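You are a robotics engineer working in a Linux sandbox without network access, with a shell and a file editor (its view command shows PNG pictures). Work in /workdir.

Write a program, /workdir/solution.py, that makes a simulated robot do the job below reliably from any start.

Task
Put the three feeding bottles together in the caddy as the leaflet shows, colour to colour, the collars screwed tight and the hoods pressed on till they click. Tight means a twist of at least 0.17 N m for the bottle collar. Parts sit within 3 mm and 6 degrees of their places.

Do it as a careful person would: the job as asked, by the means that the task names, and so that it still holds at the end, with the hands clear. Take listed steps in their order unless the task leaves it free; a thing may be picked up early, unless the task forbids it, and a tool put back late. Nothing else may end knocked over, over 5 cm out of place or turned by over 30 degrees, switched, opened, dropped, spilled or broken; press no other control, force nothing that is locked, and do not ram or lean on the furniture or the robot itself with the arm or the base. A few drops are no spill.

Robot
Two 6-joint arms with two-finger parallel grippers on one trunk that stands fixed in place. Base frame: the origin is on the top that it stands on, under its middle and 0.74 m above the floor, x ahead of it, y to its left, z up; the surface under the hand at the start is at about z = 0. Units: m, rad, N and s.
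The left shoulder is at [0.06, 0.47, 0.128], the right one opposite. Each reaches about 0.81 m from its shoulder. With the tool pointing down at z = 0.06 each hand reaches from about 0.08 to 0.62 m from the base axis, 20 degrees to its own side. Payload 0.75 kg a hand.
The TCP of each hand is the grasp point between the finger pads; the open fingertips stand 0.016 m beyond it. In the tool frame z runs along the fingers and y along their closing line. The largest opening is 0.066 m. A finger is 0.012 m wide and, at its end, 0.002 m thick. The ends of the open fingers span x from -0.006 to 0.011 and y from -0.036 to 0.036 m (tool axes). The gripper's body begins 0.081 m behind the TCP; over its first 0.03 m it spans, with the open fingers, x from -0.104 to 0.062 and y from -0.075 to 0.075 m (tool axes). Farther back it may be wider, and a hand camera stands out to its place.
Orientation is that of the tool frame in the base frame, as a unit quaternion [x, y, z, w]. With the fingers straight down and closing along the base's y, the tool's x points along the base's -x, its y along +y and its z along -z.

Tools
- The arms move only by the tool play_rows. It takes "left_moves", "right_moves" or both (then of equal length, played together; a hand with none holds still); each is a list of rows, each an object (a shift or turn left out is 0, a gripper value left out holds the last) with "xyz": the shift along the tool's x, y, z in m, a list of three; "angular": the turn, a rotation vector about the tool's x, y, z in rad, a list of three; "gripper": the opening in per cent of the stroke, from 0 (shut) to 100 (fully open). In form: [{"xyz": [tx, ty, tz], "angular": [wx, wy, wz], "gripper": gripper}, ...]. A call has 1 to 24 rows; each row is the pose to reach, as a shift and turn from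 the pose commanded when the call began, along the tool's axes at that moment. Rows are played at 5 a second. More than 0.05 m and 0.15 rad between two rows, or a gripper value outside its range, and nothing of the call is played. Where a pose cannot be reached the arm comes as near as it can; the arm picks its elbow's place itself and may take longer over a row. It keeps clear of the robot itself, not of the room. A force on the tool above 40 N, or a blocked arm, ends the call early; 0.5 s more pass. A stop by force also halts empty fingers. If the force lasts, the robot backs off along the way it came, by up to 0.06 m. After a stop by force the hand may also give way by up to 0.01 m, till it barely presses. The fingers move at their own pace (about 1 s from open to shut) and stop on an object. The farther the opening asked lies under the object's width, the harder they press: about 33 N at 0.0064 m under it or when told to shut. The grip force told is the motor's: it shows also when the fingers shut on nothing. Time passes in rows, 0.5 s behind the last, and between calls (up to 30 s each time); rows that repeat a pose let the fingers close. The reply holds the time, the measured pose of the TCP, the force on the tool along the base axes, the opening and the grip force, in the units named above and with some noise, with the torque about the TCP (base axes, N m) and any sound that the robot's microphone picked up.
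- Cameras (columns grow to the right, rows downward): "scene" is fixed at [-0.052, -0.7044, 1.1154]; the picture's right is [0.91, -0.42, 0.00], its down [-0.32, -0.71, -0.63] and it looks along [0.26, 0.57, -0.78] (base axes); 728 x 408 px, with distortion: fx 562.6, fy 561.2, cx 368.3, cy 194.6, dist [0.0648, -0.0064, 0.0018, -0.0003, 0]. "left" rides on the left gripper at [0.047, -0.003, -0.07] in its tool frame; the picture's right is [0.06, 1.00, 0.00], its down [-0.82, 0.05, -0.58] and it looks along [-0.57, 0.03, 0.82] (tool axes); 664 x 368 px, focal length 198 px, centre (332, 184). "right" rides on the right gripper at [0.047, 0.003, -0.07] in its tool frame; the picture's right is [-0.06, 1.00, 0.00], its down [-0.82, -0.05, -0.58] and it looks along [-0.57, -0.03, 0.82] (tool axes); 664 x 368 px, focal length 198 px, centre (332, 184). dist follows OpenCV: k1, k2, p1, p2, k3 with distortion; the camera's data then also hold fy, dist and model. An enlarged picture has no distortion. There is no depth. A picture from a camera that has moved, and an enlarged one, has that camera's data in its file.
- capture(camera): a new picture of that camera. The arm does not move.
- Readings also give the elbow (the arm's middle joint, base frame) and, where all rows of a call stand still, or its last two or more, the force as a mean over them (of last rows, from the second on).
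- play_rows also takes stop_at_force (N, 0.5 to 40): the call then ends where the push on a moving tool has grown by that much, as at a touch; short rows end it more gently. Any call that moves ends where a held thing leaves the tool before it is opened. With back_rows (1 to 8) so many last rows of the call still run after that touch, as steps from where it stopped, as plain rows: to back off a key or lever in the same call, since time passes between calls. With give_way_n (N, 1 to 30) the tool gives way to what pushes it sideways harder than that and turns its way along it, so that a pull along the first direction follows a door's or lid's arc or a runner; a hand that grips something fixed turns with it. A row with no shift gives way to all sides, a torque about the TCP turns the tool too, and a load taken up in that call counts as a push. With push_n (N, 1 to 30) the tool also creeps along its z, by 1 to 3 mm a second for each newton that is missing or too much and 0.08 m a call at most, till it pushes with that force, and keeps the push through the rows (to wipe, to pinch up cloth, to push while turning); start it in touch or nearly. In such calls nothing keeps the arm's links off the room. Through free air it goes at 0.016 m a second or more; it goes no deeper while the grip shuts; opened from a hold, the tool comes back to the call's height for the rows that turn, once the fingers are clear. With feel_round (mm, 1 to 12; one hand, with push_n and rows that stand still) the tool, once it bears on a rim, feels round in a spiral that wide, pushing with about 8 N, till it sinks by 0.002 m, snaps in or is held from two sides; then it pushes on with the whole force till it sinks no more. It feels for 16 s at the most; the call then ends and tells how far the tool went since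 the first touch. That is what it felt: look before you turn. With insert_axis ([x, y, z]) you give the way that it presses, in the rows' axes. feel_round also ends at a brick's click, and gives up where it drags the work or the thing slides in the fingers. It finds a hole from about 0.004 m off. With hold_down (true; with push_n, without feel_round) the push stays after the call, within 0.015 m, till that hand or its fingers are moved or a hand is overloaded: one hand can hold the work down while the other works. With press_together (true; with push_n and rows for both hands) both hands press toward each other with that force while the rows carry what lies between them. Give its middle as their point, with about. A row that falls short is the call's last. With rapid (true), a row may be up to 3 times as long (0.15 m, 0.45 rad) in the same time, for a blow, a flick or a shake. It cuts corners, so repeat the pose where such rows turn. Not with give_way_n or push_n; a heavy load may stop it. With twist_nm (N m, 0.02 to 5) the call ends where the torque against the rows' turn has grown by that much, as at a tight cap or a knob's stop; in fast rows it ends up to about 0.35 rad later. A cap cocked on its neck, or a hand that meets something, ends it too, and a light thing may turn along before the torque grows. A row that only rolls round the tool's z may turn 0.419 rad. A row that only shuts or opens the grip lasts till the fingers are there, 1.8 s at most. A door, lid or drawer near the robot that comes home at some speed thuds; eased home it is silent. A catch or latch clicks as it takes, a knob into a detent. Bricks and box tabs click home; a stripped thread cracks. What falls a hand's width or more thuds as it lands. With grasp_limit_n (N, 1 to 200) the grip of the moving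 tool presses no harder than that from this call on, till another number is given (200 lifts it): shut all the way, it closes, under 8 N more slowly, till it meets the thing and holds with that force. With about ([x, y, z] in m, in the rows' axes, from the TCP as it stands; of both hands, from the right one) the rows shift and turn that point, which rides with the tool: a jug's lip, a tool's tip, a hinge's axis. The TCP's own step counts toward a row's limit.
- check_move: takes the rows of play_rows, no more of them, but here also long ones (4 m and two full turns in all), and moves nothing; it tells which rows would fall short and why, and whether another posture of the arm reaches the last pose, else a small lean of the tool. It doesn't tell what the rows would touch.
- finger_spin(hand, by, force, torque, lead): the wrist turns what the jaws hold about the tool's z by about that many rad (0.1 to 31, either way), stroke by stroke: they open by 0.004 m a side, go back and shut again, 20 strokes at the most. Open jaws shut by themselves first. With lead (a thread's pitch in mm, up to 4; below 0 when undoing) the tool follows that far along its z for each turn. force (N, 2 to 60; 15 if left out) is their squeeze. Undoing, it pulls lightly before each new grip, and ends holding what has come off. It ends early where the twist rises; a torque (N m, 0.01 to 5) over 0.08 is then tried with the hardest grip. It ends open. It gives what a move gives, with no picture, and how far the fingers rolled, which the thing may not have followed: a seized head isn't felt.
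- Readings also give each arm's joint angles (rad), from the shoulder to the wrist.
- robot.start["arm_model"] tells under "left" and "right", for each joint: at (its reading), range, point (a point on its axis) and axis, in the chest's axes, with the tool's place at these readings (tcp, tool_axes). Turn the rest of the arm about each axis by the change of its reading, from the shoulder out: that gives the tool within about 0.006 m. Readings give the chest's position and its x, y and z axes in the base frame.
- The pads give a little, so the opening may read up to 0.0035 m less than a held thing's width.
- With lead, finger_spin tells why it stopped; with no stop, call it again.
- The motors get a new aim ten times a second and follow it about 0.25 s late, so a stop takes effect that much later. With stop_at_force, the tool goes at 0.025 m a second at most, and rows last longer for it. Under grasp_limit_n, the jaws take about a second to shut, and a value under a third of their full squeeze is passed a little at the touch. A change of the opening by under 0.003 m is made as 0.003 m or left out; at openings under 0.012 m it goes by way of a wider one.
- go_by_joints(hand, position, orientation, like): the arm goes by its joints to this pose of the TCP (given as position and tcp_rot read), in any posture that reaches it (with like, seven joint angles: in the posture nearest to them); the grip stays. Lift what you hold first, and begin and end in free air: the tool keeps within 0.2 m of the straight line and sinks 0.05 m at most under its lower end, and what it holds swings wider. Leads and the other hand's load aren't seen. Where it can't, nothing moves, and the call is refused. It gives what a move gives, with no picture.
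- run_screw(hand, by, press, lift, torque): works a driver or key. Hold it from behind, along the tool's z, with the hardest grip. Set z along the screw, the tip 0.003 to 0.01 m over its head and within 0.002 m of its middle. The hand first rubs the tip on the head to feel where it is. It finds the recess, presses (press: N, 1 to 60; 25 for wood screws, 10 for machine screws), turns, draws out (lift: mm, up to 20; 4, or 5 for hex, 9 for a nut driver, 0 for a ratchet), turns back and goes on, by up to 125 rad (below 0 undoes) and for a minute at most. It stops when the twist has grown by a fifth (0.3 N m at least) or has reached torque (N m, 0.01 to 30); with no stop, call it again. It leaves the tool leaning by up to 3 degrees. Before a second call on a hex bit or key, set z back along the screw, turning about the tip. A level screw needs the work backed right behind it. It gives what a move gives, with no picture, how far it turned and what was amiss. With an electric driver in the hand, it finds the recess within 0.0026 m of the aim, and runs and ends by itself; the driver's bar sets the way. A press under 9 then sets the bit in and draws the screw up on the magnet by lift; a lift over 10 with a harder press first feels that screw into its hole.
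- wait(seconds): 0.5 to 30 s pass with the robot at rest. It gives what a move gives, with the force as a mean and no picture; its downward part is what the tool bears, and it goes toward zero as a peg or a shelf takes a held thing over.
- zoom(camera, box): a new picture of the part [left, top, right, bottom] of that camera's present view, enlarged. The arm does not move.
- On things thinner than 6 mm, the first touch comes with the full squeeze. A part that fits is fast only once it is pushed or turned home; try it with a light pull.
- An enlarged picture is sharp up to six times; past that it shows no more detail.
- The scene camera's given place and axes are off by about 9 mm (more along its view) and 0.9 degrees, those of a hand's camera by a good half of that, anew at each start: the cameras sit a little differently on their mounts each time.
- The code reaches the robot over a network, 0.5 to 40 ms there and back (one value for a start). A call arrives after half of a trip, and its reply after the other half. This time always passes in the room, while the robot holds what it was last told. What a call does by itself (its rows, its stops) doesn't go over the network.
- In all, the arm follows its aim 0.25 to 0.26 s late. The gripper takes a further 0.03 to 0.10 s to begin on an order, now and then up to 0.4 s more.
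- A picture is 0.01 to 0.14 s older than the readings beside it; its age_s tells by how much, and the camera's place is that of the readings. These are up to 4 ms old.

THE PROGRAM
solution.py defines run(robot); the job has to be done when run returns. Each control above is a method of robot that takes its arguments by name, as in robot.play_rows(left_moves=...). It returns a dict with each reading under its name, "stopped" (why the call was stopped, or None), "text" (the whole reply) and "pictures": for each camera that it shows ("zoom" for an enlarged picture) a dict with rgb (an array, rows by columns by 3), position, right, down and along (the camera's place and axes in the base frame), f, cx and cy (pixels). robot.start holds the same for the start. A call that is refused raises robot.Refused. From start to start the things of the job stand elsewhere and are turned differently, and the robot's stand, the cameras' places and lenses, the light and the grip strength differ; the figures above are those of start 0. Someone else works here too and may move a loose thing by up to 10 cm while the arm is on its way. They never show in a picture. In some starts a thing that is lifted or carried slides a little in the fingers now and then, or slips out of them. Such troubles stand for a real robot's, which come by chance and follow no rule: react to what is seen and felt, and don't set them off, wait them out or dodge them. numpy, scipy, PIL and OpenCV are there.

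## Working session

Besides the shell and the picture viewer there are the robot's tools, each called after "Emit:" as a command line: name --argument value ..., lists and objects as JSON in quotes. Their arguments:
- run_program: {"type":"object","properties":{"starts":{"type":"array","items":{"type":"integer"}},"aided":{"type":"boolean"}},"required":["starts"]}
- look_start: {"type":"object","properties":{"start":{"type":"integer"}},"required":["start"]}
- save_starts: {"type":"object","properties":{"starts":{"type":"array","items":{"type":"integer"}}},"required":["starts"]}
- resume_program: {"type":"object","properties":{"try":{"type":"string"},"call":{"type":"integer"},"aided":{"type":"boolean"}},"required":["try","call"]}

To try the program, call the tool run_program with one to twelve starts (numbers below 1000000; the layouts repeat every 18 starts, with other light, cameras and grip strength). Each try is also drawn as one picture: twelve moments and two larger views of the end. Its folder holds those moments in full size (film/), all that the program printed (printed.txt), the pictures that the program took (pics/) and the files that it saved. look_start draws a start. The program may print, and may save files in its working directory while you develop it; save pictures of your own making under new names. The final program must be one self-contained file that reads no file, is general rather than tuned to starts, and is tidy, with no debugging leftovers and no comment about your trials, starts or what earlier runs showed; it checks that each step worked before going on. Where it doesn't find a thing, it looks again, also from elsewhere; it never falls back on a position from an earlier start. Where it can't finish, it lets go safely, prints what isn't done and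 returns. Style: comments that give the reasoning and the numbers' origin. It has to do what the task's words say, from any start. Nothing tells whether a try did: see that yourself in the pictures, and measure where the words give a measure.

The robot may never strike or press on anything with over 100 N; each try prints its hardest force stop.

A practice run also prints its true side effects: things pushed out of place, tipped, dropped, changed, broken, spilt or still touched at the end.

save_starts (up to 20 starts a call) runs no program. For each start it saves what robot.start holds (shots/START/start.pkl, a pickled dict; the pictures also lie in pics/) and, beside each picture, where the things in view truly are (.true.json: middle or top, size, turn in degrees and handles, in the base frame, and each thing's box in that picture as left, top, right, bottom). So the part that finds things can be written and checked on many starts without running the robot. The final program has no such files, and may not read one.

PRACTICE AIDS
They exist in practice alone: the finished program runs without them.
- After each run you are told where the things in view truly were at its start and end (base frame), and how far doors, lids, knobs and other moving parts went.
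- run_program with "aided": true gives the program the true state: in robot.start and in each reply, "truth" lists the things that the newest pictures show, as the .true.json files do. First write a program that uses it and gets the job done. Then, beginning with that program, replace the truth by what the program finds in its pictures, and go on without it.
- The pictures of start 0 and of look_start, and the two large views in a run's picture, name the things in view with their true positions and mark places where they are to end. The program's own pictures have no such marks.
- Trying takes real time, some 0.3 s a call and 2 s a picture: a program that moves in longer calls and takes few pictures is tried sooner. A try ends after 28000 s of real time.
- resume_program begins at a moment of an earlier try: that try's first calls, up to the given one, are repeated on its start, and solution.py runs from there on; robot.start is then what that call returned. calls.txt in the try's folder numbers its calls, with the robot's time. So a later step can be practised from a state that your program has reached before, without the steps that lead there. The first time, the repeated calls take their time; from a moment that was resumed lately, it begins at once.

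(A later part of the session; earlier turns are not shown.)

View /workdir/runs/002_start0/pics/001_zoom.png

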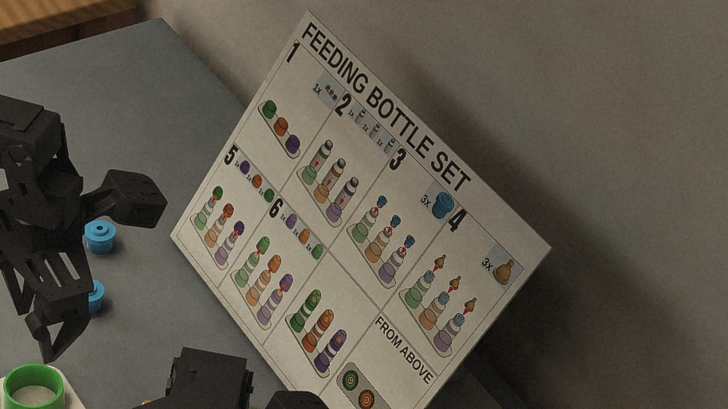

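View /workdir/runs/002_start0/pics/003_zoom.png

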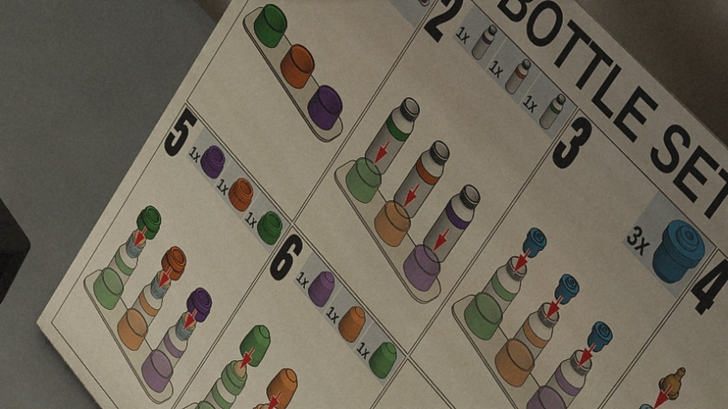

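View /workdir/runs/002_start0/pics/010_zoom.png

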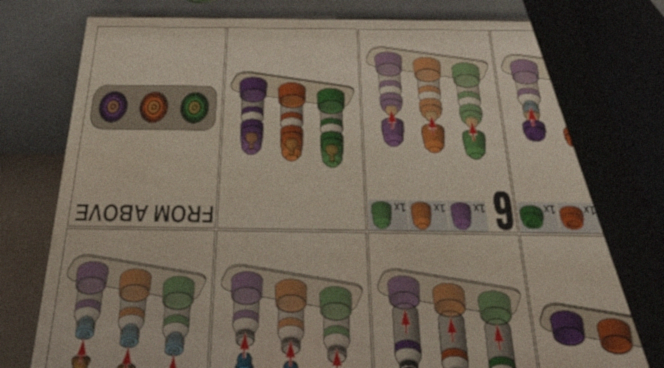

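View /workdir/runs/002_start0/pics/007_zoom.png

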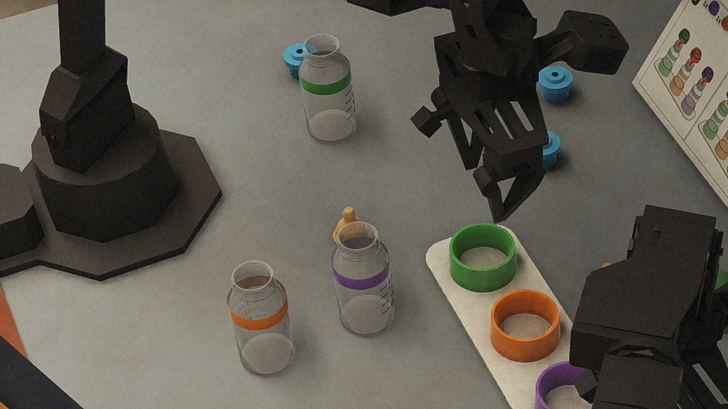

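View /workdir/runs/002_start0/pics/009_zoom.png

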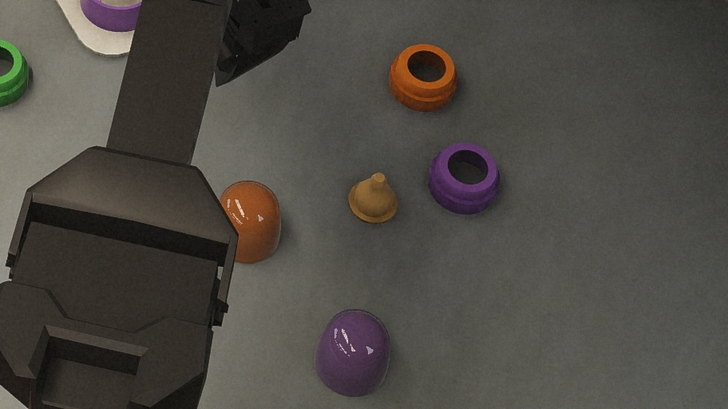

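```bash
cd /workdir; mkdir -p view; cat > /tmp/m.py <<'EOF'
import pickle, json, numpy as np
from PIL import Image
for g in range(3):
    ims=[pickle.load(open(f'shots/{s}/start.pkl','rb'))['pictures']['scene']['rgb'] for s in range(g*6,g*6+6)]
    print([i.shape for i in ims])
    H=max(i.shape[0] for i in ims);W=max(i.shape[1] for i in ims)
    M=np.zeros((H*3,W*2,3),np.uint8)
    for k,i in enumerate(ims): M[(k//2)*H:(k//2)*H+i.shape[0],(k%2)*W:(k%2)*W+i.shape[1]]=i
    Image.fromarray(M).save(f'view/scenes{g}.png')
for s in range(18):
    st=pickle.load(open(f'shots/{s}/start.pkl','rb'))
    p=st['pictures']
    print(s,{k:(v if k!='rgb' else v.shape) for k,v in p['scene'].items() if k in('position','f','rgb','along','dist')}, p['left']['f'],p['left']['rgb'].shape, st['left_position'],st['right_position'], st['arm_model']['left']['point'][1], st['chest position'])
    th={}
    for c in ('scene','left','right'):
        for t in json.load(open(f'shots/{s}/pics/000_{c}.true.json'))['things']:
            th[(t['name'],tuple(t['centre']))]=t
    for k in sorted(th):
        t=th[k]; print('    ',t['name'],t['centre'],t['size'],t['yaw'],t['tilt']) if s<2 or 'caddy' in t['name'] else None
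    print('   sizes',sorted({(t['name'],tuple(t['size']),t['tilt']) for t in th.values()}),len(th))
EOF
python3 /tmp/m.py
```

```text
[(408, 728, 3), (408, 728, 3), (408, 728, 3), (408, 728, 3), (408, 728, 3), (408, 728, 3)]
[(408, 728, 3), (408, 728, 3), (408, 728, 3), (408, 728, 3), (408, 728, 3), (408, 728, 3)]
[(408, 728, 3), (408, 728, 3), (408, 728, 3), (408, 728, 3), (408, 728, 3), (408, 728, 3)]
0 {'position': array([-0.052 , -0.7044,  1.1154]), 'along': array([ 0.2631,  0.5736, -0.7757]), 'f': 562.6, 'dist': array([ 0.0648, -0.0064,  0.0018, -0.0003,  0.    ]), 'rgb': (408, 728, 3)} 198.1 (368, 664, 3) [0.3279, 0.1352, 0.2136] [0.3179, -0.1562, 0.215] [0.06, 0.47, 0.0] [-0.0, -0.0002, 0.128]
     bottle caddy [0.355, 0.124, 0.017] [0.29, 0.094, 0.034] -91.0 0
     bottle collar [0.23, 0.004, 0.013] [0.052, 0.052, 0.026] 131.0 0
     bottle collar [0.511, -0.242, 0.013] [0.052, 0.052, 0.026] 114.0 0
     bottle collar [0.535, -0.15, 0.013] [0.052, 0.052, 0.026] 141.0 0
     bottle hood [0.341, -0.204, 0.025] [0.052, 0.052, 0.049] 63.0 0
     bottle hood [0.356, -0.328, 0.025] [0.052, 0.052, 0.049] -66.0 0
     bottle hood [0.529, 0.072, 0.025] [0.052, 0.052, 0.049] -20.0 0
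     bottle teat [0.259, 0.317, 0.019] [0.037, 0.037, 0.038] 61.0 0
     bottle teat [0.441, -0.225, 0.019] [0.037, 0.037, 0.038] -172.0 0
     bottle teat [0.45, 0.142, 0.019] [0.037, 0.037, 0.038] 94.0 0
     bottle vent [0.303, 0.569, 0.016] [0.037, 0.037, 0.031] -146.0 0
     bottle vent [0.475, 0.33, 0.016] [0.037, 0.037, 0.031] 27.0 0
     bottle vent [0.533, 0.414, 0.016] [0.037, 0.037, 0.031] 44.0 0
     vented feeding bottle [0.132, 0.209, 0.056] [0.052, 0.052, 0.112] -174.0 0
     vented feeding bottle [0.233, 0.213, 0.056] [0.052, 0.052, 0.112] 45.0 0
     vented feeding bottle [0.299, 0.473, 0.056] [0.052, 0.052, 0.112] 53.0 0
   sizes [('bottle caddy', (0.29, 0.094, 0.034), 0), ('bottle collar', (0.052, 0.052, 0.026), 0), ('bottle hood', (0.052, 0.052, 0.049), 0), ('bottle teat', (0.037, 0.037, 0.038), 0), ('bottle vent', (0.037, 0.037, 0.031), 0), ('vented feeding bottle', (0.052, 0.052, 0.112), 0)] 16
1 {'position': array([-0.0671, -0.1456,  1.0321]), 'along': array([ 0.3315,  0.1163, -0.9362]), 'f': 498.8, 'dist': array([ 0.0648, -0.0064,  0.0018, -0.0003,  0.    ]), 'rgb': (408, 728, 3)} 198.1 (368, 664, 3) [0.3531, 0.0333, 0.2122] [0.2877, -0.2067, 0.2959] [0.06, 0.47, 0.0] [-0.0002, 0.0001, 0.1279]
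     bottle caddy [0.321, 0.029, 0.017] [0.29, 0.094, 0.034] -98.0 0
     bottle collar [0.129, -0.246, 0.013] [0.052, 0.052, 0.026] 33.0 0
     bottle collar [0.454, -0.262, 0.013] [0.052, 0.052, 0.026] 93.0 0
     bottle collar [0.471, -0.091, 0.013] [0.052, 0.052, 0.026] -153.0 0
     bottle hood [0.311, -0.328, 0.025] [0.052, 0.052, 0.049] 121.0 0
     bottle hood [0.366, -0.172, 0.025] [0.052, 0.052, 0.049] 62.0 0
     bottle hood [0.48, -0.373, 0.025] [0.052, 0.052, 0.049] -2.0 0
     bottle teat [0.213, -0.141, 0.019] [0.037, 0.037, 0.038] 18.0 0
     bottle teat [0.225, -0.216, 0.019] [0.037, 0.037, 0.038] -6.0 0
     bottle teat [0.45, 0.043, 0.019] [0.037, 0.037, 0.038] 149.0 0
     bottle vent [0.128, 0.343, 0.016] [0.037, 0.037, 0.031] 91.0 0
     bottle vent [0.401, 0.221, 0.016] [0.037, 0.037, 0.031] -44.0 0
     bottle vent [0.454, 0.395, 0.016] [0.037, 0.037, 0.031] 130.0 0
     vented feeding bottle [0.146, 0.061, 0.056] [0.052, 0.052, 0.112] 89.0 0
     vented feeding bottle [0.201, 0.272, 0.056] [0.052, 0.052, 0.112] -23.0 0
     vented feeding bottle [0.557, 0.274, 0.056] [0.052, 0.052, 0.112] 179.0 0
   sizes [('bottle caddy', (0.29, 0.094, 0.034), 0), ('bottle collar', (0.052, 0.052, 0.026), 0), ('bottle hood', (0.052, 0.052, 0.049), 0), ('bottle teat', (0.037, 0.037, 0.038), 0), ('bottle vent', (0.037, 0.037, 0.031), 0), ('vented feeding bottle', (0.052, 0.052, 0.112), 0)] 16
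2 {'position': array([-0.2308,  1.2058,  1.3344]), 'along': array([ 0.3093, -0.6289, -0.7133]), 'f': 562.6, 'dist': array([ 0.0648, -0.0064,  0.0018, -0.0003,  0.    ]), 'rgb': (408, 728, 3)} 198.1 (368, 664, 3) [0.3338, 0.1191, 0.2149] [0.3049, -0.1808, 0.2611] [0.06, 0.47, 0.0] [0.0001, -0.0, 0.1279]
     bottle caddy [0.244, -0.027, 0.017] [0.29, 0.094, 0.034] -82.0 0
   sizes [('bottle caddy', (0.29, 0.094, 0.034), 0), ('bottle collar', (0.052, 0.052, 0.026), 0), ('bottle hood', (0.052, 0.052, 0.049), 0), ('bottle teat', (0.037, 0.037, 0.038), 0), ('bottle vent', (0.037, 0.037, 0.031), 0), ('vented feeding bottle', (0.052, 0.052, 0.112), 0)] 16
3 {'position': array([-0.0123,  0.9907,  0.5116]), 'along': array([ 0.3517, -0.8055, -0.477 ]), 'f': 459.1, 'dist': array([ 0.0648, -0.0064,  0.0018, -0.0003,  0.    ]), 'rgb': (408, 728, 3)} 198.1 (368, 664, 3) [0.3044, 0.1816, 0.2815] [0.3422, -0.0914, 0.2144] [0.06, 0.47, 0.0] [-0.0001, 0.0001, 0.128]
     bottle caddy [0.335, 0.119, 0.017] [0.29, 0.094, 0.034] -92.0 0
   sizes [('bottle caddy', (0.29, 0.094, 0.034), 0), ('bottle collar', (0.052, 0.052, 0.026), 0), ('bottle hood', (0.052, 0.052, 0.049), 0), ('bottle teat', (0.037, 0.037, 0.038), 0), ('bottle vent', (0.037, 0.037, 0.031), 0), ('vented feeding bottle', (0.052, 0.052, 0.112), 0)] 16
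4 {'position': array([-0.2309, -0.3927,  0.8394]), 'along': array([ 0.5012,  0.4308, -0.7505]), 'f': 562.6, 'dist': array([ 0.0648, -0.0064,  0.0018, -0.0003,  0.    ]), 'rgb': (408, 728, 3)} 198.1 (368, 664, 3) [0.3289, 0.1319, 0.2141] [0.3694, -0.1968, 0.2143] [0.06, 0.47, 0.0] [0.0, -0.0001, 0.1279]
     bottle caddy [0.301, 0.153, 0.017] [0.29, 0.094, 0.034] -92.0 0
   sizes [('bottle caddy', (0.29, 0.094, 0.034), 0), ('bottle collar', (0.052, 0.052, 0.026), 0), ('bottle hood', (0.052, 0.052, 0.049), 0), ('bottle teat', (0.037, 0.037, 0.038), 0), ('bottle vent', (0.037, 0.037, 0.031), 0), ('vented feeding bottle', (0.052, 0.052, 0.112), 0)] 16
5 {'position': array([0.0935, 0.9026, 0.6776]), 'along': array([ 0.1879, -0.7823, -0.5938]), 'f': 522.4, 'dist': array([ 0.0648, -0.0064,  0.0018, -0.0003,  0.    ]), 'rgb': (408, 728, 3)} 198.1 (368, 664, 3) [0.3328, 0.1229, 0.2572] [0.3201, -0.1525, 0.2763] [0.06, 0.47, 0.0] [-0.0002, -0.0, 0.1279]
     bottle caddy [0.215, -0.027, 0.017] [0.29, 0.094, 0.034] 172.0 0
   sizes [('bottle caddy', (0.29, 0.094, 0.034), 0), ('bottle collar', (0.052, 0.052, 0.026), 0), ('bottle hood', (0.052, 0.052, 0.049), 0), ('bottle teat', (0.037, 0.037, 0.038), 0), ('bottle vent', (0.037, 0.037, 0.031), 0), ('vented feeding bottle', (0.052, 0.052, 0.112), 0)] 16
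6 {'position': array([-0.5865, -0.9872,  1.3812]), 'along': array([ 0.5335,  0.4815, -0.6954]), 'f': 562.6, 'dist': array([ 0.0648, -0.0064,  0.0018, -0.0003,  0.    ]), 'rgb': (408, 728, 3)} 198.1 (368, 664, 3) [0.3396, 0.1008, 0.2152] [0.3029, -0.1836, 0.2595] [0.06, 0.47, 0.0] [-0.0001, -0.0001, 0.128]
     bottle caddy [0.329, -0.007, 0.017] [0.29, 0.094, 0.034] 90.0 0
   sizes [('bottle caddy', (0.29, 0.094, 0.034), 0), ('bottle collar', (0.052, 0.052, 0.026), 0), ('bottle hood', (0.052, 0.052, 0.049), 0), ('bottle teat', (0.037, 0.037, 0.038), 0), ('bottle vent', (0.037, 0.037, 0.031), 0), ('vented feeding bottle', (0.052, 0.052, 0.112), 0)] 16
7 {'position': array([0.0612, 0.9651, 0.6995]), 'along': array([ 0.2077, -0.7822, -0.5873]), 'f': 503.0, 'dist': array([ 0.0648, -0.0064,  0.0018, -0.0003,  0.    ]), 'rgb': (408, 728, 3)} 198.1 (368, 664, 3) [0.3266, 0.1387, 0.2722] [0.3135, -0.1662, 0.2839] [0.06, 0.47, 0.0] [-0.0, -0.0001, 0.128]
     bottle caddy [0.32, 0.105, 0.017] [0.29, 0.094, 0.034] -94.0 0
   sizes [('bottle caddy', (0.29, 0.094, 0.034), 0), ('bottle collar', (0.052, 0.052, 0.026), 0), ('bottle hood', (0.052, 0.052, 0.049), 0), ('bottle teat', (0.037, 0.037, 0.038), 0), ('bottle vent', (0.037, 0.037, 0.031), 0), ('vented feeding bottle', (0.052, 0.052, 0.112), 0)] 16
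8 {'position': array([-0.4789, -0.688 ,  1.4706]), 'along': array([ 0.4657,  0.4179, -0.78  ]), 'f': 562.6, 'dist': array([ 0.0648, -0.0064,  0.0018, -0.0003,  0.    ]), 'rgb': (408, 728, 3)} 198.1 (368, 664, 3) [0.325, 0.1405, 0.2144] [0.2713, -0.1025, 0.2685] [0.06, 0.47, 0.0] [0.0, 0.0, 0.1278]
     bottle caddy [0.312, 0.107, 0.017] [0.29, 0.094, 0.034] -92.0 0
   sizes [('bottle caddy', (0.29, 0.094, 0.034), 0), ('bottle collar', (0.052, 0.052, 0.026), 0), ('bottle hood', (0.052, 0.052, 0.049), 0), ('bottle teat', (0.037, 0.037, 0.038), 0), ('bottle vent', (0.037, 0.037, 0.031), 0), ('vented feeding bottle', (0.052, 0.052, 0.112), 0)] 16
9 {'position': array([-0.4128, -0.5495,  1.5133]), 'along': array([ 0.429 ,  0.3655, -0.826 ]), 'f': 562.6, 'dist': array([ 0.0648, -0.0064,  0.0018, -0.0003,  0.    ]), 'rgb': (408, 728, 3)} 198.1 (368, 664, 3) [0.3086, 0.1741, 0.2481] [0.3467, -0.0707, 0.2132] [0.06, 0.47, 0.0] [0.0002, -0.0001, 0.1279]
     bottle caddy [0.336, 0.164, 0.017] [0.29, 0.094, 0.034] -103.0 0
   sizes [('bottle caddy', (0.29, 0.094, 0.034), 0), ('bottle collar', (0.052, 0.052, 0.026), 0), ('bottle hood', (0.052, 0.052, 0.049), 0), ('bottle teat', (0.037, 0.037, 0.038), 0), ('bottle vent', (0.037, 0.037, 0.031), 0), ('vented feeding bottle', (0.052, 0.052, 0.112), 0)] 16
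10 {'position': array([-0.0067, -0.5083,  0.9727]), 'along': array([ 0.2602,  0.4938, -0.8297]), 'f': 485.1, 'dist': array([ 0.0648, -0.0064,  0.0018, -0.0003,  0.    ]), 'rgb': (408, 728, 3)} 198.1 (368, 664, 3) [0.3652, 0.2045, 0.2153] [0.3951, -0.4705, 0.2094] [0.06, 0.47, 0.0] [0.0, 0.0001, 0.128]
     bottle caddy [0.333, -0.007, 0.017] [0.29, 0.094, 0.034] -82.0 0
   sizes [('bottle caddy', (0.29, 0.094, 0.034), 0), ('bottle collar', (0.052, 0.052, 0.026), 0), ('bottle hood', (0.052, 0.052, 0.049), 0), ('bottle teat', (0.037, 0.037, 0.038), 0), ('bottle vent', (0.037, 0.037, 0.031), 0), ('vented feeding bottle', (0.052, 0.052, 0.112), 0)] 16
11 {'position': array([0.1804, 0.6893, 0.7852]), 'along': array([ 0.1826, -0.6213, -0.762 ]), 'f': 448.1, 'dist': array([ 0.0648, -0.0064,  0.0018, -0.0003,  0.    ]), 'rgb': (408, 728, 3)} 198.1 (368, 664, 3) [0.3243, 0.1432, 0.2147] [0.3208, -0.1505, 0.2677] [0.06, 0.47, 0.0] [-0.0001, 0.0, 0.1279]
     bottle caddy [0.348, -0.007, 0.017] [0.29, 0.094, 0.034] -88.0 0
   sizes [('bottle caddy', (0.29, 0.094, 0.034), 0), ('bottle collar', (0.052, 0.052, 0.026), 0), ('bottle hood', (0.052, 0.052, 0.049), 0), ('bottle teat', (0.037, 0.037, 0.038), 0), ('bottle vent', (0.037, 0.037, 0.031), 0), ('vented feeding bottle', (0.052, 0.052, 0.112), 0)] 16
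12 {'position': array([-0.2597,  1.004 ,  1.5494]), 'along': array([ 0.3758, -0.4871, -0.7884]), 'f': 562.6, 'dist': array([ 0.0648, -0.0064,  0.0018, -0.0003,  0.    ]), 'rgb': (408, 728, 3)} 198.1 (368, 664, 3) [0.3038, 0.1835, 0.2634] [0.3346, -0.1169, 0.2136] [0.06, 0.47, 0.0] [-0.0, 0.0, 0.128]
     bottle caddy [0.352, 0.119, 0.017] [0.29, 0.094, 0.034] -90.0 0
   sizes [('bottle caddy', (0.29, 0.094, 0.034), 0), ('bottle collar', (0.052, 0.052, 0.026), 0), ('bottle hood', (0.052, 0.052, 0.049), 0), ('bottle teat', (0.037, 0.037, 0.038), 0), ('bottle vent', (0.037, 0.037, 0.031), 0), ('vented feeding bottle', (0.052, 0.052, 0.112), 0)] 16
13 {'position': array([-0.1604,  0.8635,  1.1368]), 'along': array([ 0.3107, -0.5669, -0.7629]), 'f': 562.6, 'dist': array([ 0.0648, -0.0064,  0.0018, -0.0003,  0.    ]), 'rgb': (408, 728, 3)} 198.1 (368, 664, 3) [0.3451, 0.0808, 0.2136] [0.2948, -0.1966, 0.2614] [0.06, 0.47, 0.0] [0.0, 0.0001, 0.1279]
     bottle caddy [0.229, 0.026, 0.017] [0.29, 0.094, 0.034] 1.0 0
   sizes [('bottle caddy', (0.29, 0.094, 0.034), 0), ('bottle collar', (0.052, 0.052, 0.026), 0), ('bottle hood', (0.052, 0.052, 0.049), 0), ('bottle teat', (0.037, 0.037, 0.038), 0), ('bottle vent', (0.037, 0.037, 0.031), 0), ('vented feeding bottle', (0.052, 0.052, 0.112), 0)] 16
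14 {'position': array([-0.5827,  1.2995,  1.0044]), 'along': array([ 0.5217, -0.691 , -0.5004]), 'f': 562.6, 'dist': array([ 0.0648, -0.0064,  0.0018, -0.0003,  0.    ]), 'rgb': (408, 728, 3)} 198.1 (368, 664, 3) [0.3394, 0.1033, 0.2456] [0.3658, -0.2027, 0.2154] [0.06, 0.47, 0.0] [-0.0, -0.0, 0.1278]
     bottle caddy [0.226, -0.017, 0.017] [0.29, 0.094, 0.034] -107.0 0
   sizes [('bottle caddy', (0.29, 0.094, 0.034), 0), ('bottle collar', (0.052, 0.052, 0.026), 0), ('bottle hood', (0.052, 0.052, 0.049), 0), ('bottle teat', (0.037, 0.037, 0.038), 0), ('bottle vent', (0.037, 0.037, 0.031), 0), ('vented feeding bottle', (0.052, 0.052, 0.112), 0)] 16
15 {'position': array([-0.1784, -0.6045,  1.2474]), 'along': array([ 0.3725,  0.412 , -0.8315]), 'f': 562.6, 'dist': array([ 0.0648, -0.0064,  0.0018, -0.0003,  0.    ]), 'rgb': (408, 728, 3)} 198.1 (368, 664, 3) [0.346, 0.2357, 0.2554] [0.3964, -0.4695, 0.2518] [0.06, 0.47, 0.0] [-0.0002, -0.0001, 0.1279]
     bottle caddy [0.353, 0.063, 0.017] [0.29, 0.094, 0.034] -96.0 0
   sizes [('bottle caddy', (0.29, 0.094, 0.034), 0), ('bottle collar', (0.052, 0.052, 0.026), 0), ('bottle hood', (0.052, 0.052, 0.049), 0), ('bottle teat', (0.037, 0.037, 0.038), 0), ('bottle vent', (0.037, 0.037, 0.031), 0), ('vented feeding bottle', (0.052, 0.052, 0.112), 0)] 16
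16 {'position': array([0.0089, 0.7872, 1.1867]), 'along': array([ 0.2361, -0.5346, -0.8114]), 'f': 562.6, 'dist': array([ 0.0648, -0.0064,  0.0018, -0.0003,  0.    ]), 'rgb': (408, 728, 3)} 198.1 (368, 664, 3) [0.334, 0.1172, 0.2431] [0.3798, -0.1755, 0.2147] [0.06, 0.47, 0.0] [-0.0001, -0.0001, 0.128]
     bottle caddy [0.243, 0.094, 0.017] [0.29, 0.094, 0.034] 142.0 0
   sizes [('bottle caddy', (0.29, 0.094, 0.034), 0), ('bottle collar', (0.052, 0.052, 0.026), 0), ('bottle hood', (0.052, 0.052, 0.049), 0), ('bottle teat', (0.037, 0.037, 0.038), 0), ('bottle vent', (0.037, 0.037, 0.031), 0), ('vented feeding bottle', (0.052, 0.052, 0.112), 0)] 16
17 {'position': array([-0.4169,  0.8456,  1.5445]), 'along': array([ 0.3797, -0.4557, -0.8051]), 'f': 562.6, 'dist': array([ 0.0648, -0.0064,  0.0018, -0.0003,  0.    ]), 'rgb': (408, 728, 3)} 198.1 (368, 664, 3) [0.3246, 0.141, 0.2151] [0.322, -0.1474, 0.2158] [0.06, 0.47, 0.0] [-0.0001, -0.0, 0.128]
     bottle caddy [0.319, 0.044, 0.017] [0.29, 0.094, 0.034] -89.0 0
   sizes [('bottle caddy', (0.29, 0.094, 0.034), 0), ('bottle collar', (0.052, 0.052, 0.026), 0), ('bottle hood', (0.052, 0.052, 0.049), 0), ('bottle teat', (0.037, 0.037, 0.038), 0), ('bottle vent', (0.037, 0.037, 0.031), 0), ('vented feeding bottle', (0.052, 0.052, 0.112), 0)] 16
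```

View /workdir/view/scenes0.png

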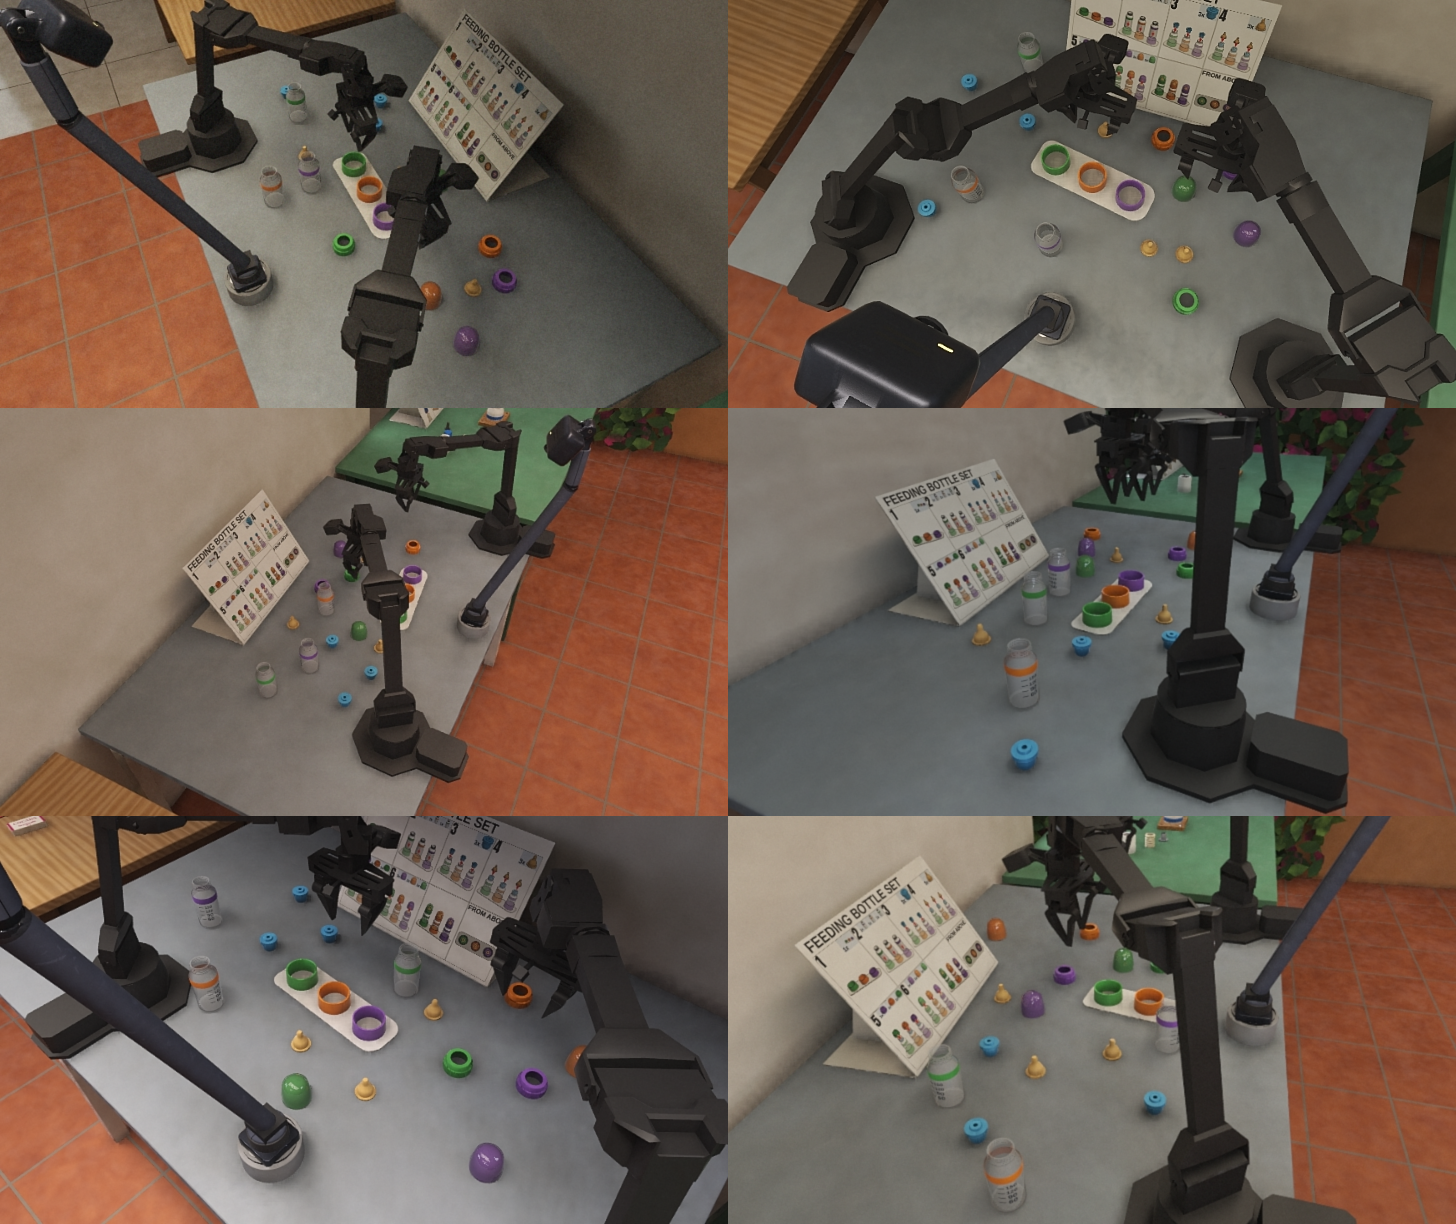

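View /workdir/view/scenes1.png

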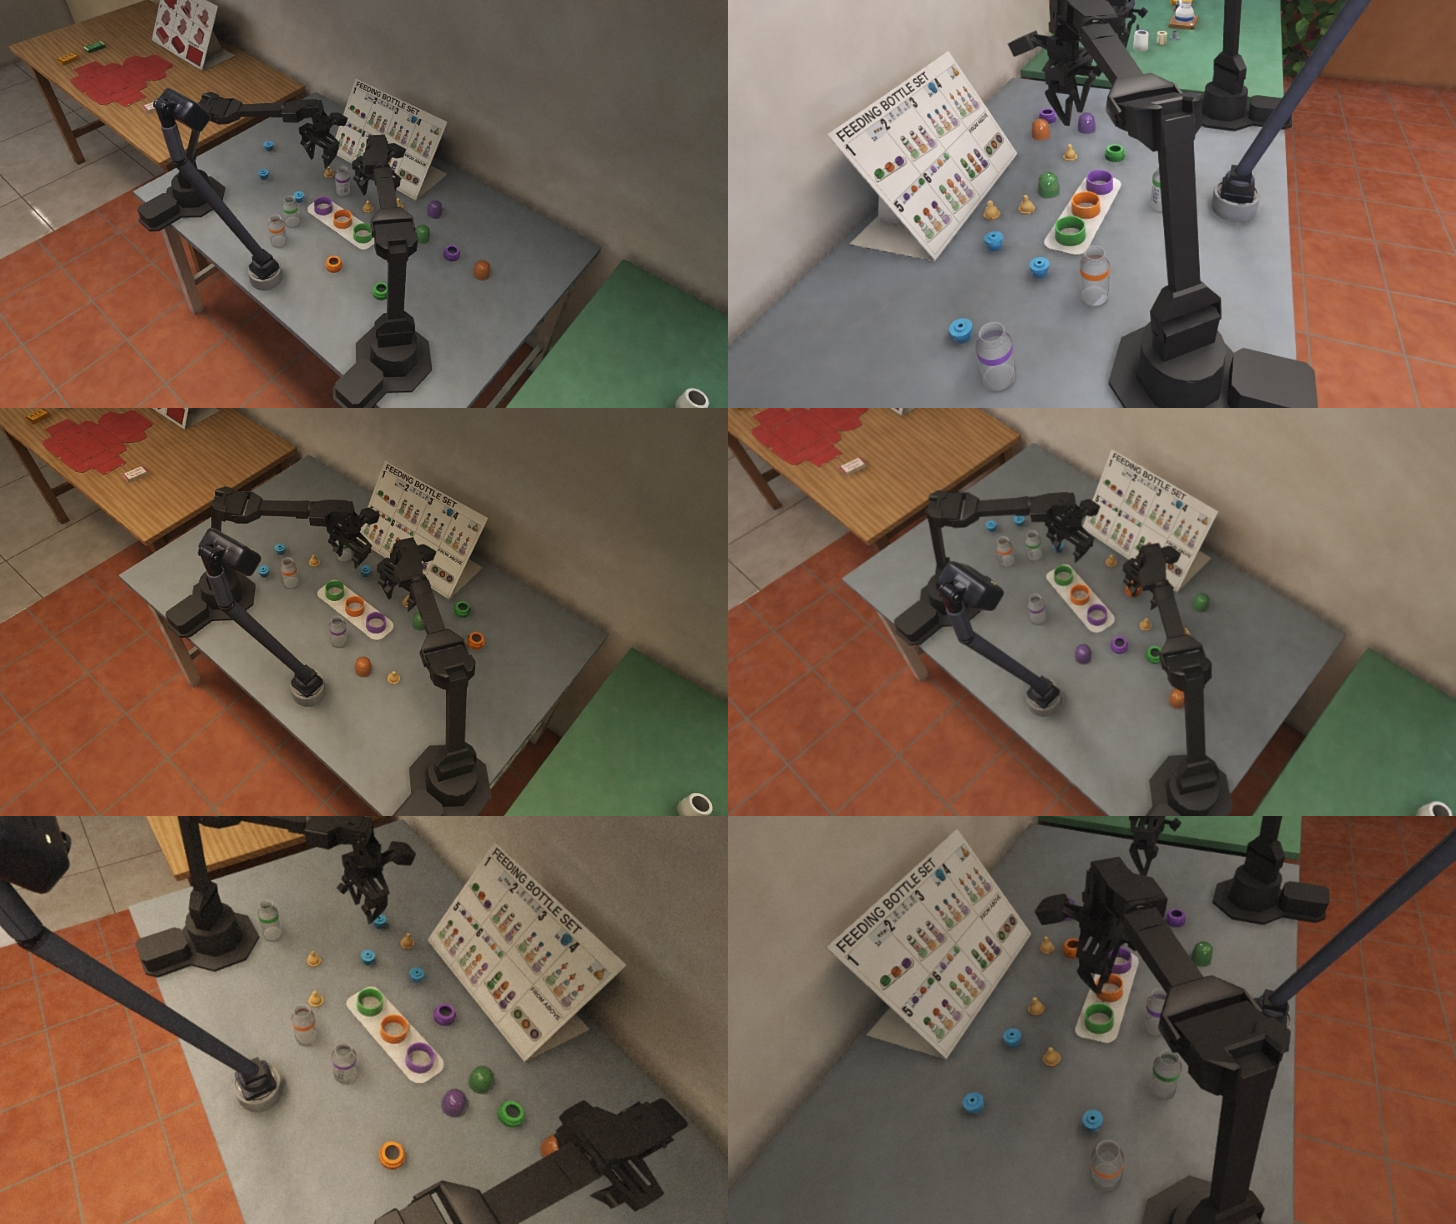

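View /workdir/view/scenes2.png

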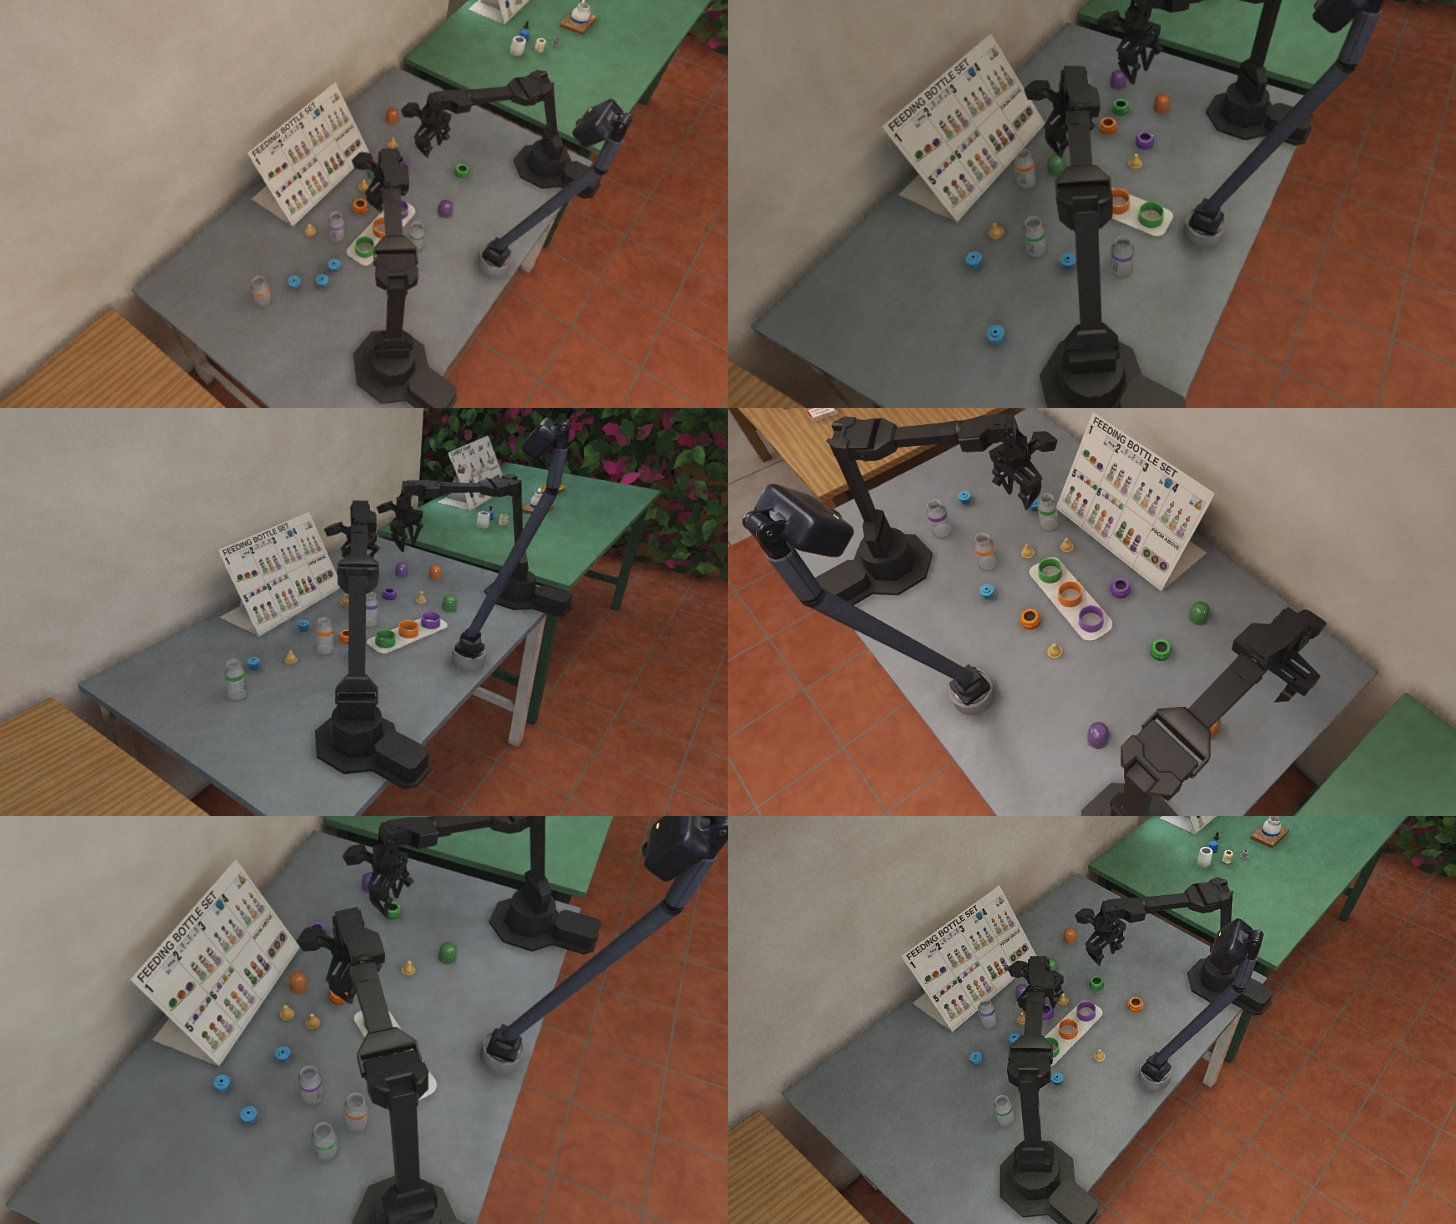

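```bash
cd /workdir; pip list 2>/dev/null | head -40; cat > /tmp/m.py <<'EOF'
import pickle, json, numpy as np, cv2
truth={}
M=np.full((4*330,5*400,3),255,np.uint8)
for s in range(18):
    th={}
    for c in ('scene','left','right'):
        for t in json.load(open(f'shots/{s}/pics/000_{c}.true.json'))['things']:
            th[(t['name'],tuple(t['centre']))]=t
    truth[s]=list(th.values())
    ox,oy=(s%5)*400+200,(s//5)*330+290
    P=lambda x,y:(int(ox-y*320),int(oy-x*320))
    cv2.putText(M,str(s),(ox-190,oy-260),0,0.8,(0,0,0),2)
    for y in(.47,-.47): cv2.circle(M,P(.06,y),int(.1*320),(0,0,0),1); 
    for y in(.47,-.47): cv2.ellipse(M,P(.06,y),(int(.6*320),)*2,0,180,360,(200,200,200),1); 
    cv2.circle(M,P(0,0),int(.045*320),(0,0,0),1)
    for t in th.values():
        n=t['name'].split()[-1]; x,y,_=t['centre']
        if n=='caddy':
            a=np.radians(t['yaw']); u=np.array([np.cos(a),np.sin(a)]);v=np.array([-u[1],u[0]])
            pts=np.array([P(*(np.array([x,y])+i*.145*u+j*.047*v)) for i,j in((1,1),(1,-1),(-1,-1),(-1,1))]); cv2.polylines(M,[pts],True,(0,0,0),1)
        else:
            col={'bottle':(0,0,255),'vent':(255,100,0),'teat':(0,200,255),'collar':(0,160,0),'hood':(200,0,200)}[n]
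            cv2.circle(M,P(x,y),int(t['size'][0]/2*320),col,-1)
cv2.imwrite('view/layouts.png',M)
pickle.dump(truth,open('truth18.pkl','wb'))
for n in ('bottle','vent','teat','collar','hood'):
    P=np.array([t['centre'][:2] for s in truth for t in truth[s] if t['name'].split()[-1]==n])
    rl=np.hypot(P[:,0]-.06,P[:,1]-.47); rr=np.hypot(P[:,0]-.06,P[:,1]+.47)
    print(n,P.min(0),P.max(0),'L',rl.min().round(3),rl.max().round(3),'R',rr.min().round(3),rr.max().round(3),'min',np.minimum(rl,rr).max().round(3))
for s in truth:
    P=np.array([t['centre'][:2] for t in truth[s] if 'caddy' not in t['name']]); D=np.linalg.norm(P[:,None]-P,axis=2)+np.eye(len(P))
    c=[t for t in truth[s] if 'caddy' in t['name']][0]; a=np.radians(c['yaw']); u=np.array([np.cos(a),np.sin(a)])
    R=np.array([np.array(c['centre'][:2])+k*.09*u for k in(-1,0,1)])
    print(s,D.min().round(3),'rings L',np.hypot(R[:,0]-.06,R[:,1]-.47).round(3),'R',np.hypot(R[:,0]-.06,R[:,1]+.47).round(3))
EOF
python3 /tmp/m.py
```

```text
bottle [ 0.124 -0.05 ] [0.557 0.548] L 0.146 0.581 R 0.438 1.098 min 0.581
vent [0.128 0.106] [0.571 0.614] L 0.144 0.544 R 0.696 1.104 min 0.544
teat [ 0.179 -0.226] [0.557 0.378] L 0.251 0.851 R 0.303 0.966 min 0.664
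collar [ 0.129 -0.366] [0.598 0.131] L 0.429 0.929 R 0.218 0.709 min 0.618
hood [ 0.099 -0.479] [0.674 0.186] L 0.376 1.033 R 0.217 0.717 min 0.676
0 0.072 rings L [0.392 0.455 0.526] R [0.746 0.663 0.583]
1 0.076 rings L [0.446 0.512 0.585] R [0.649 0.563 0.479]
2 0.086 rings L [0.442 0.53  0.618] R [0.559 0.48  0.405]
3 0.097 rings L [0.381 0.446 0.518] R [0.734 0.65  0.568]
4 0.083 rings L [0.333 0.398 0.471] R [0.754 0.668 0.584]
5 0.088 rings L [0.565 0.521 0.489] R [0.495 0.469 0.46 ]
6 0.096 rings L [0.628 0.548 0.471] R [0.46  0.535 0.615]
7 0.078 rings L [0.383 0.448 0.521] R [0.716 0.631 0.548]
8 0.084 rings L [0.374 0.442 0.517] R [0.714 0.63  0.547]
9 0.083 rings L [0.368 0.412 0.469] R [0.78  0.691 0.603]
10 0.085 rings L [0.467 0.55  0.634] R [0.61  0.537 0.47 ]
11 0.069 rings L [0.481 0.557 0.637] R [0.622 0.545 0.473]
12 0.064 rings L [0.392 0.457 0.529] R [0.739 0.657 0.578]
13 0.089 rings L [0.453 0.475 0.513] R [0.501 0.524 0.561]
14 0.09 rings L [0.445 0.515 0.59 ] R [0.572 0.482 0.393]
15 0.08 rings L [0.438 0.501 0.572] R [0.692 0.608 0.526]
16 0.074 rings L [0.501 0.418 0.34 ] R [0.568 0.593 0.629]
17 0.079 rings L [0.423 0.499 0.578] R [0.657 0.576 0.498]
```

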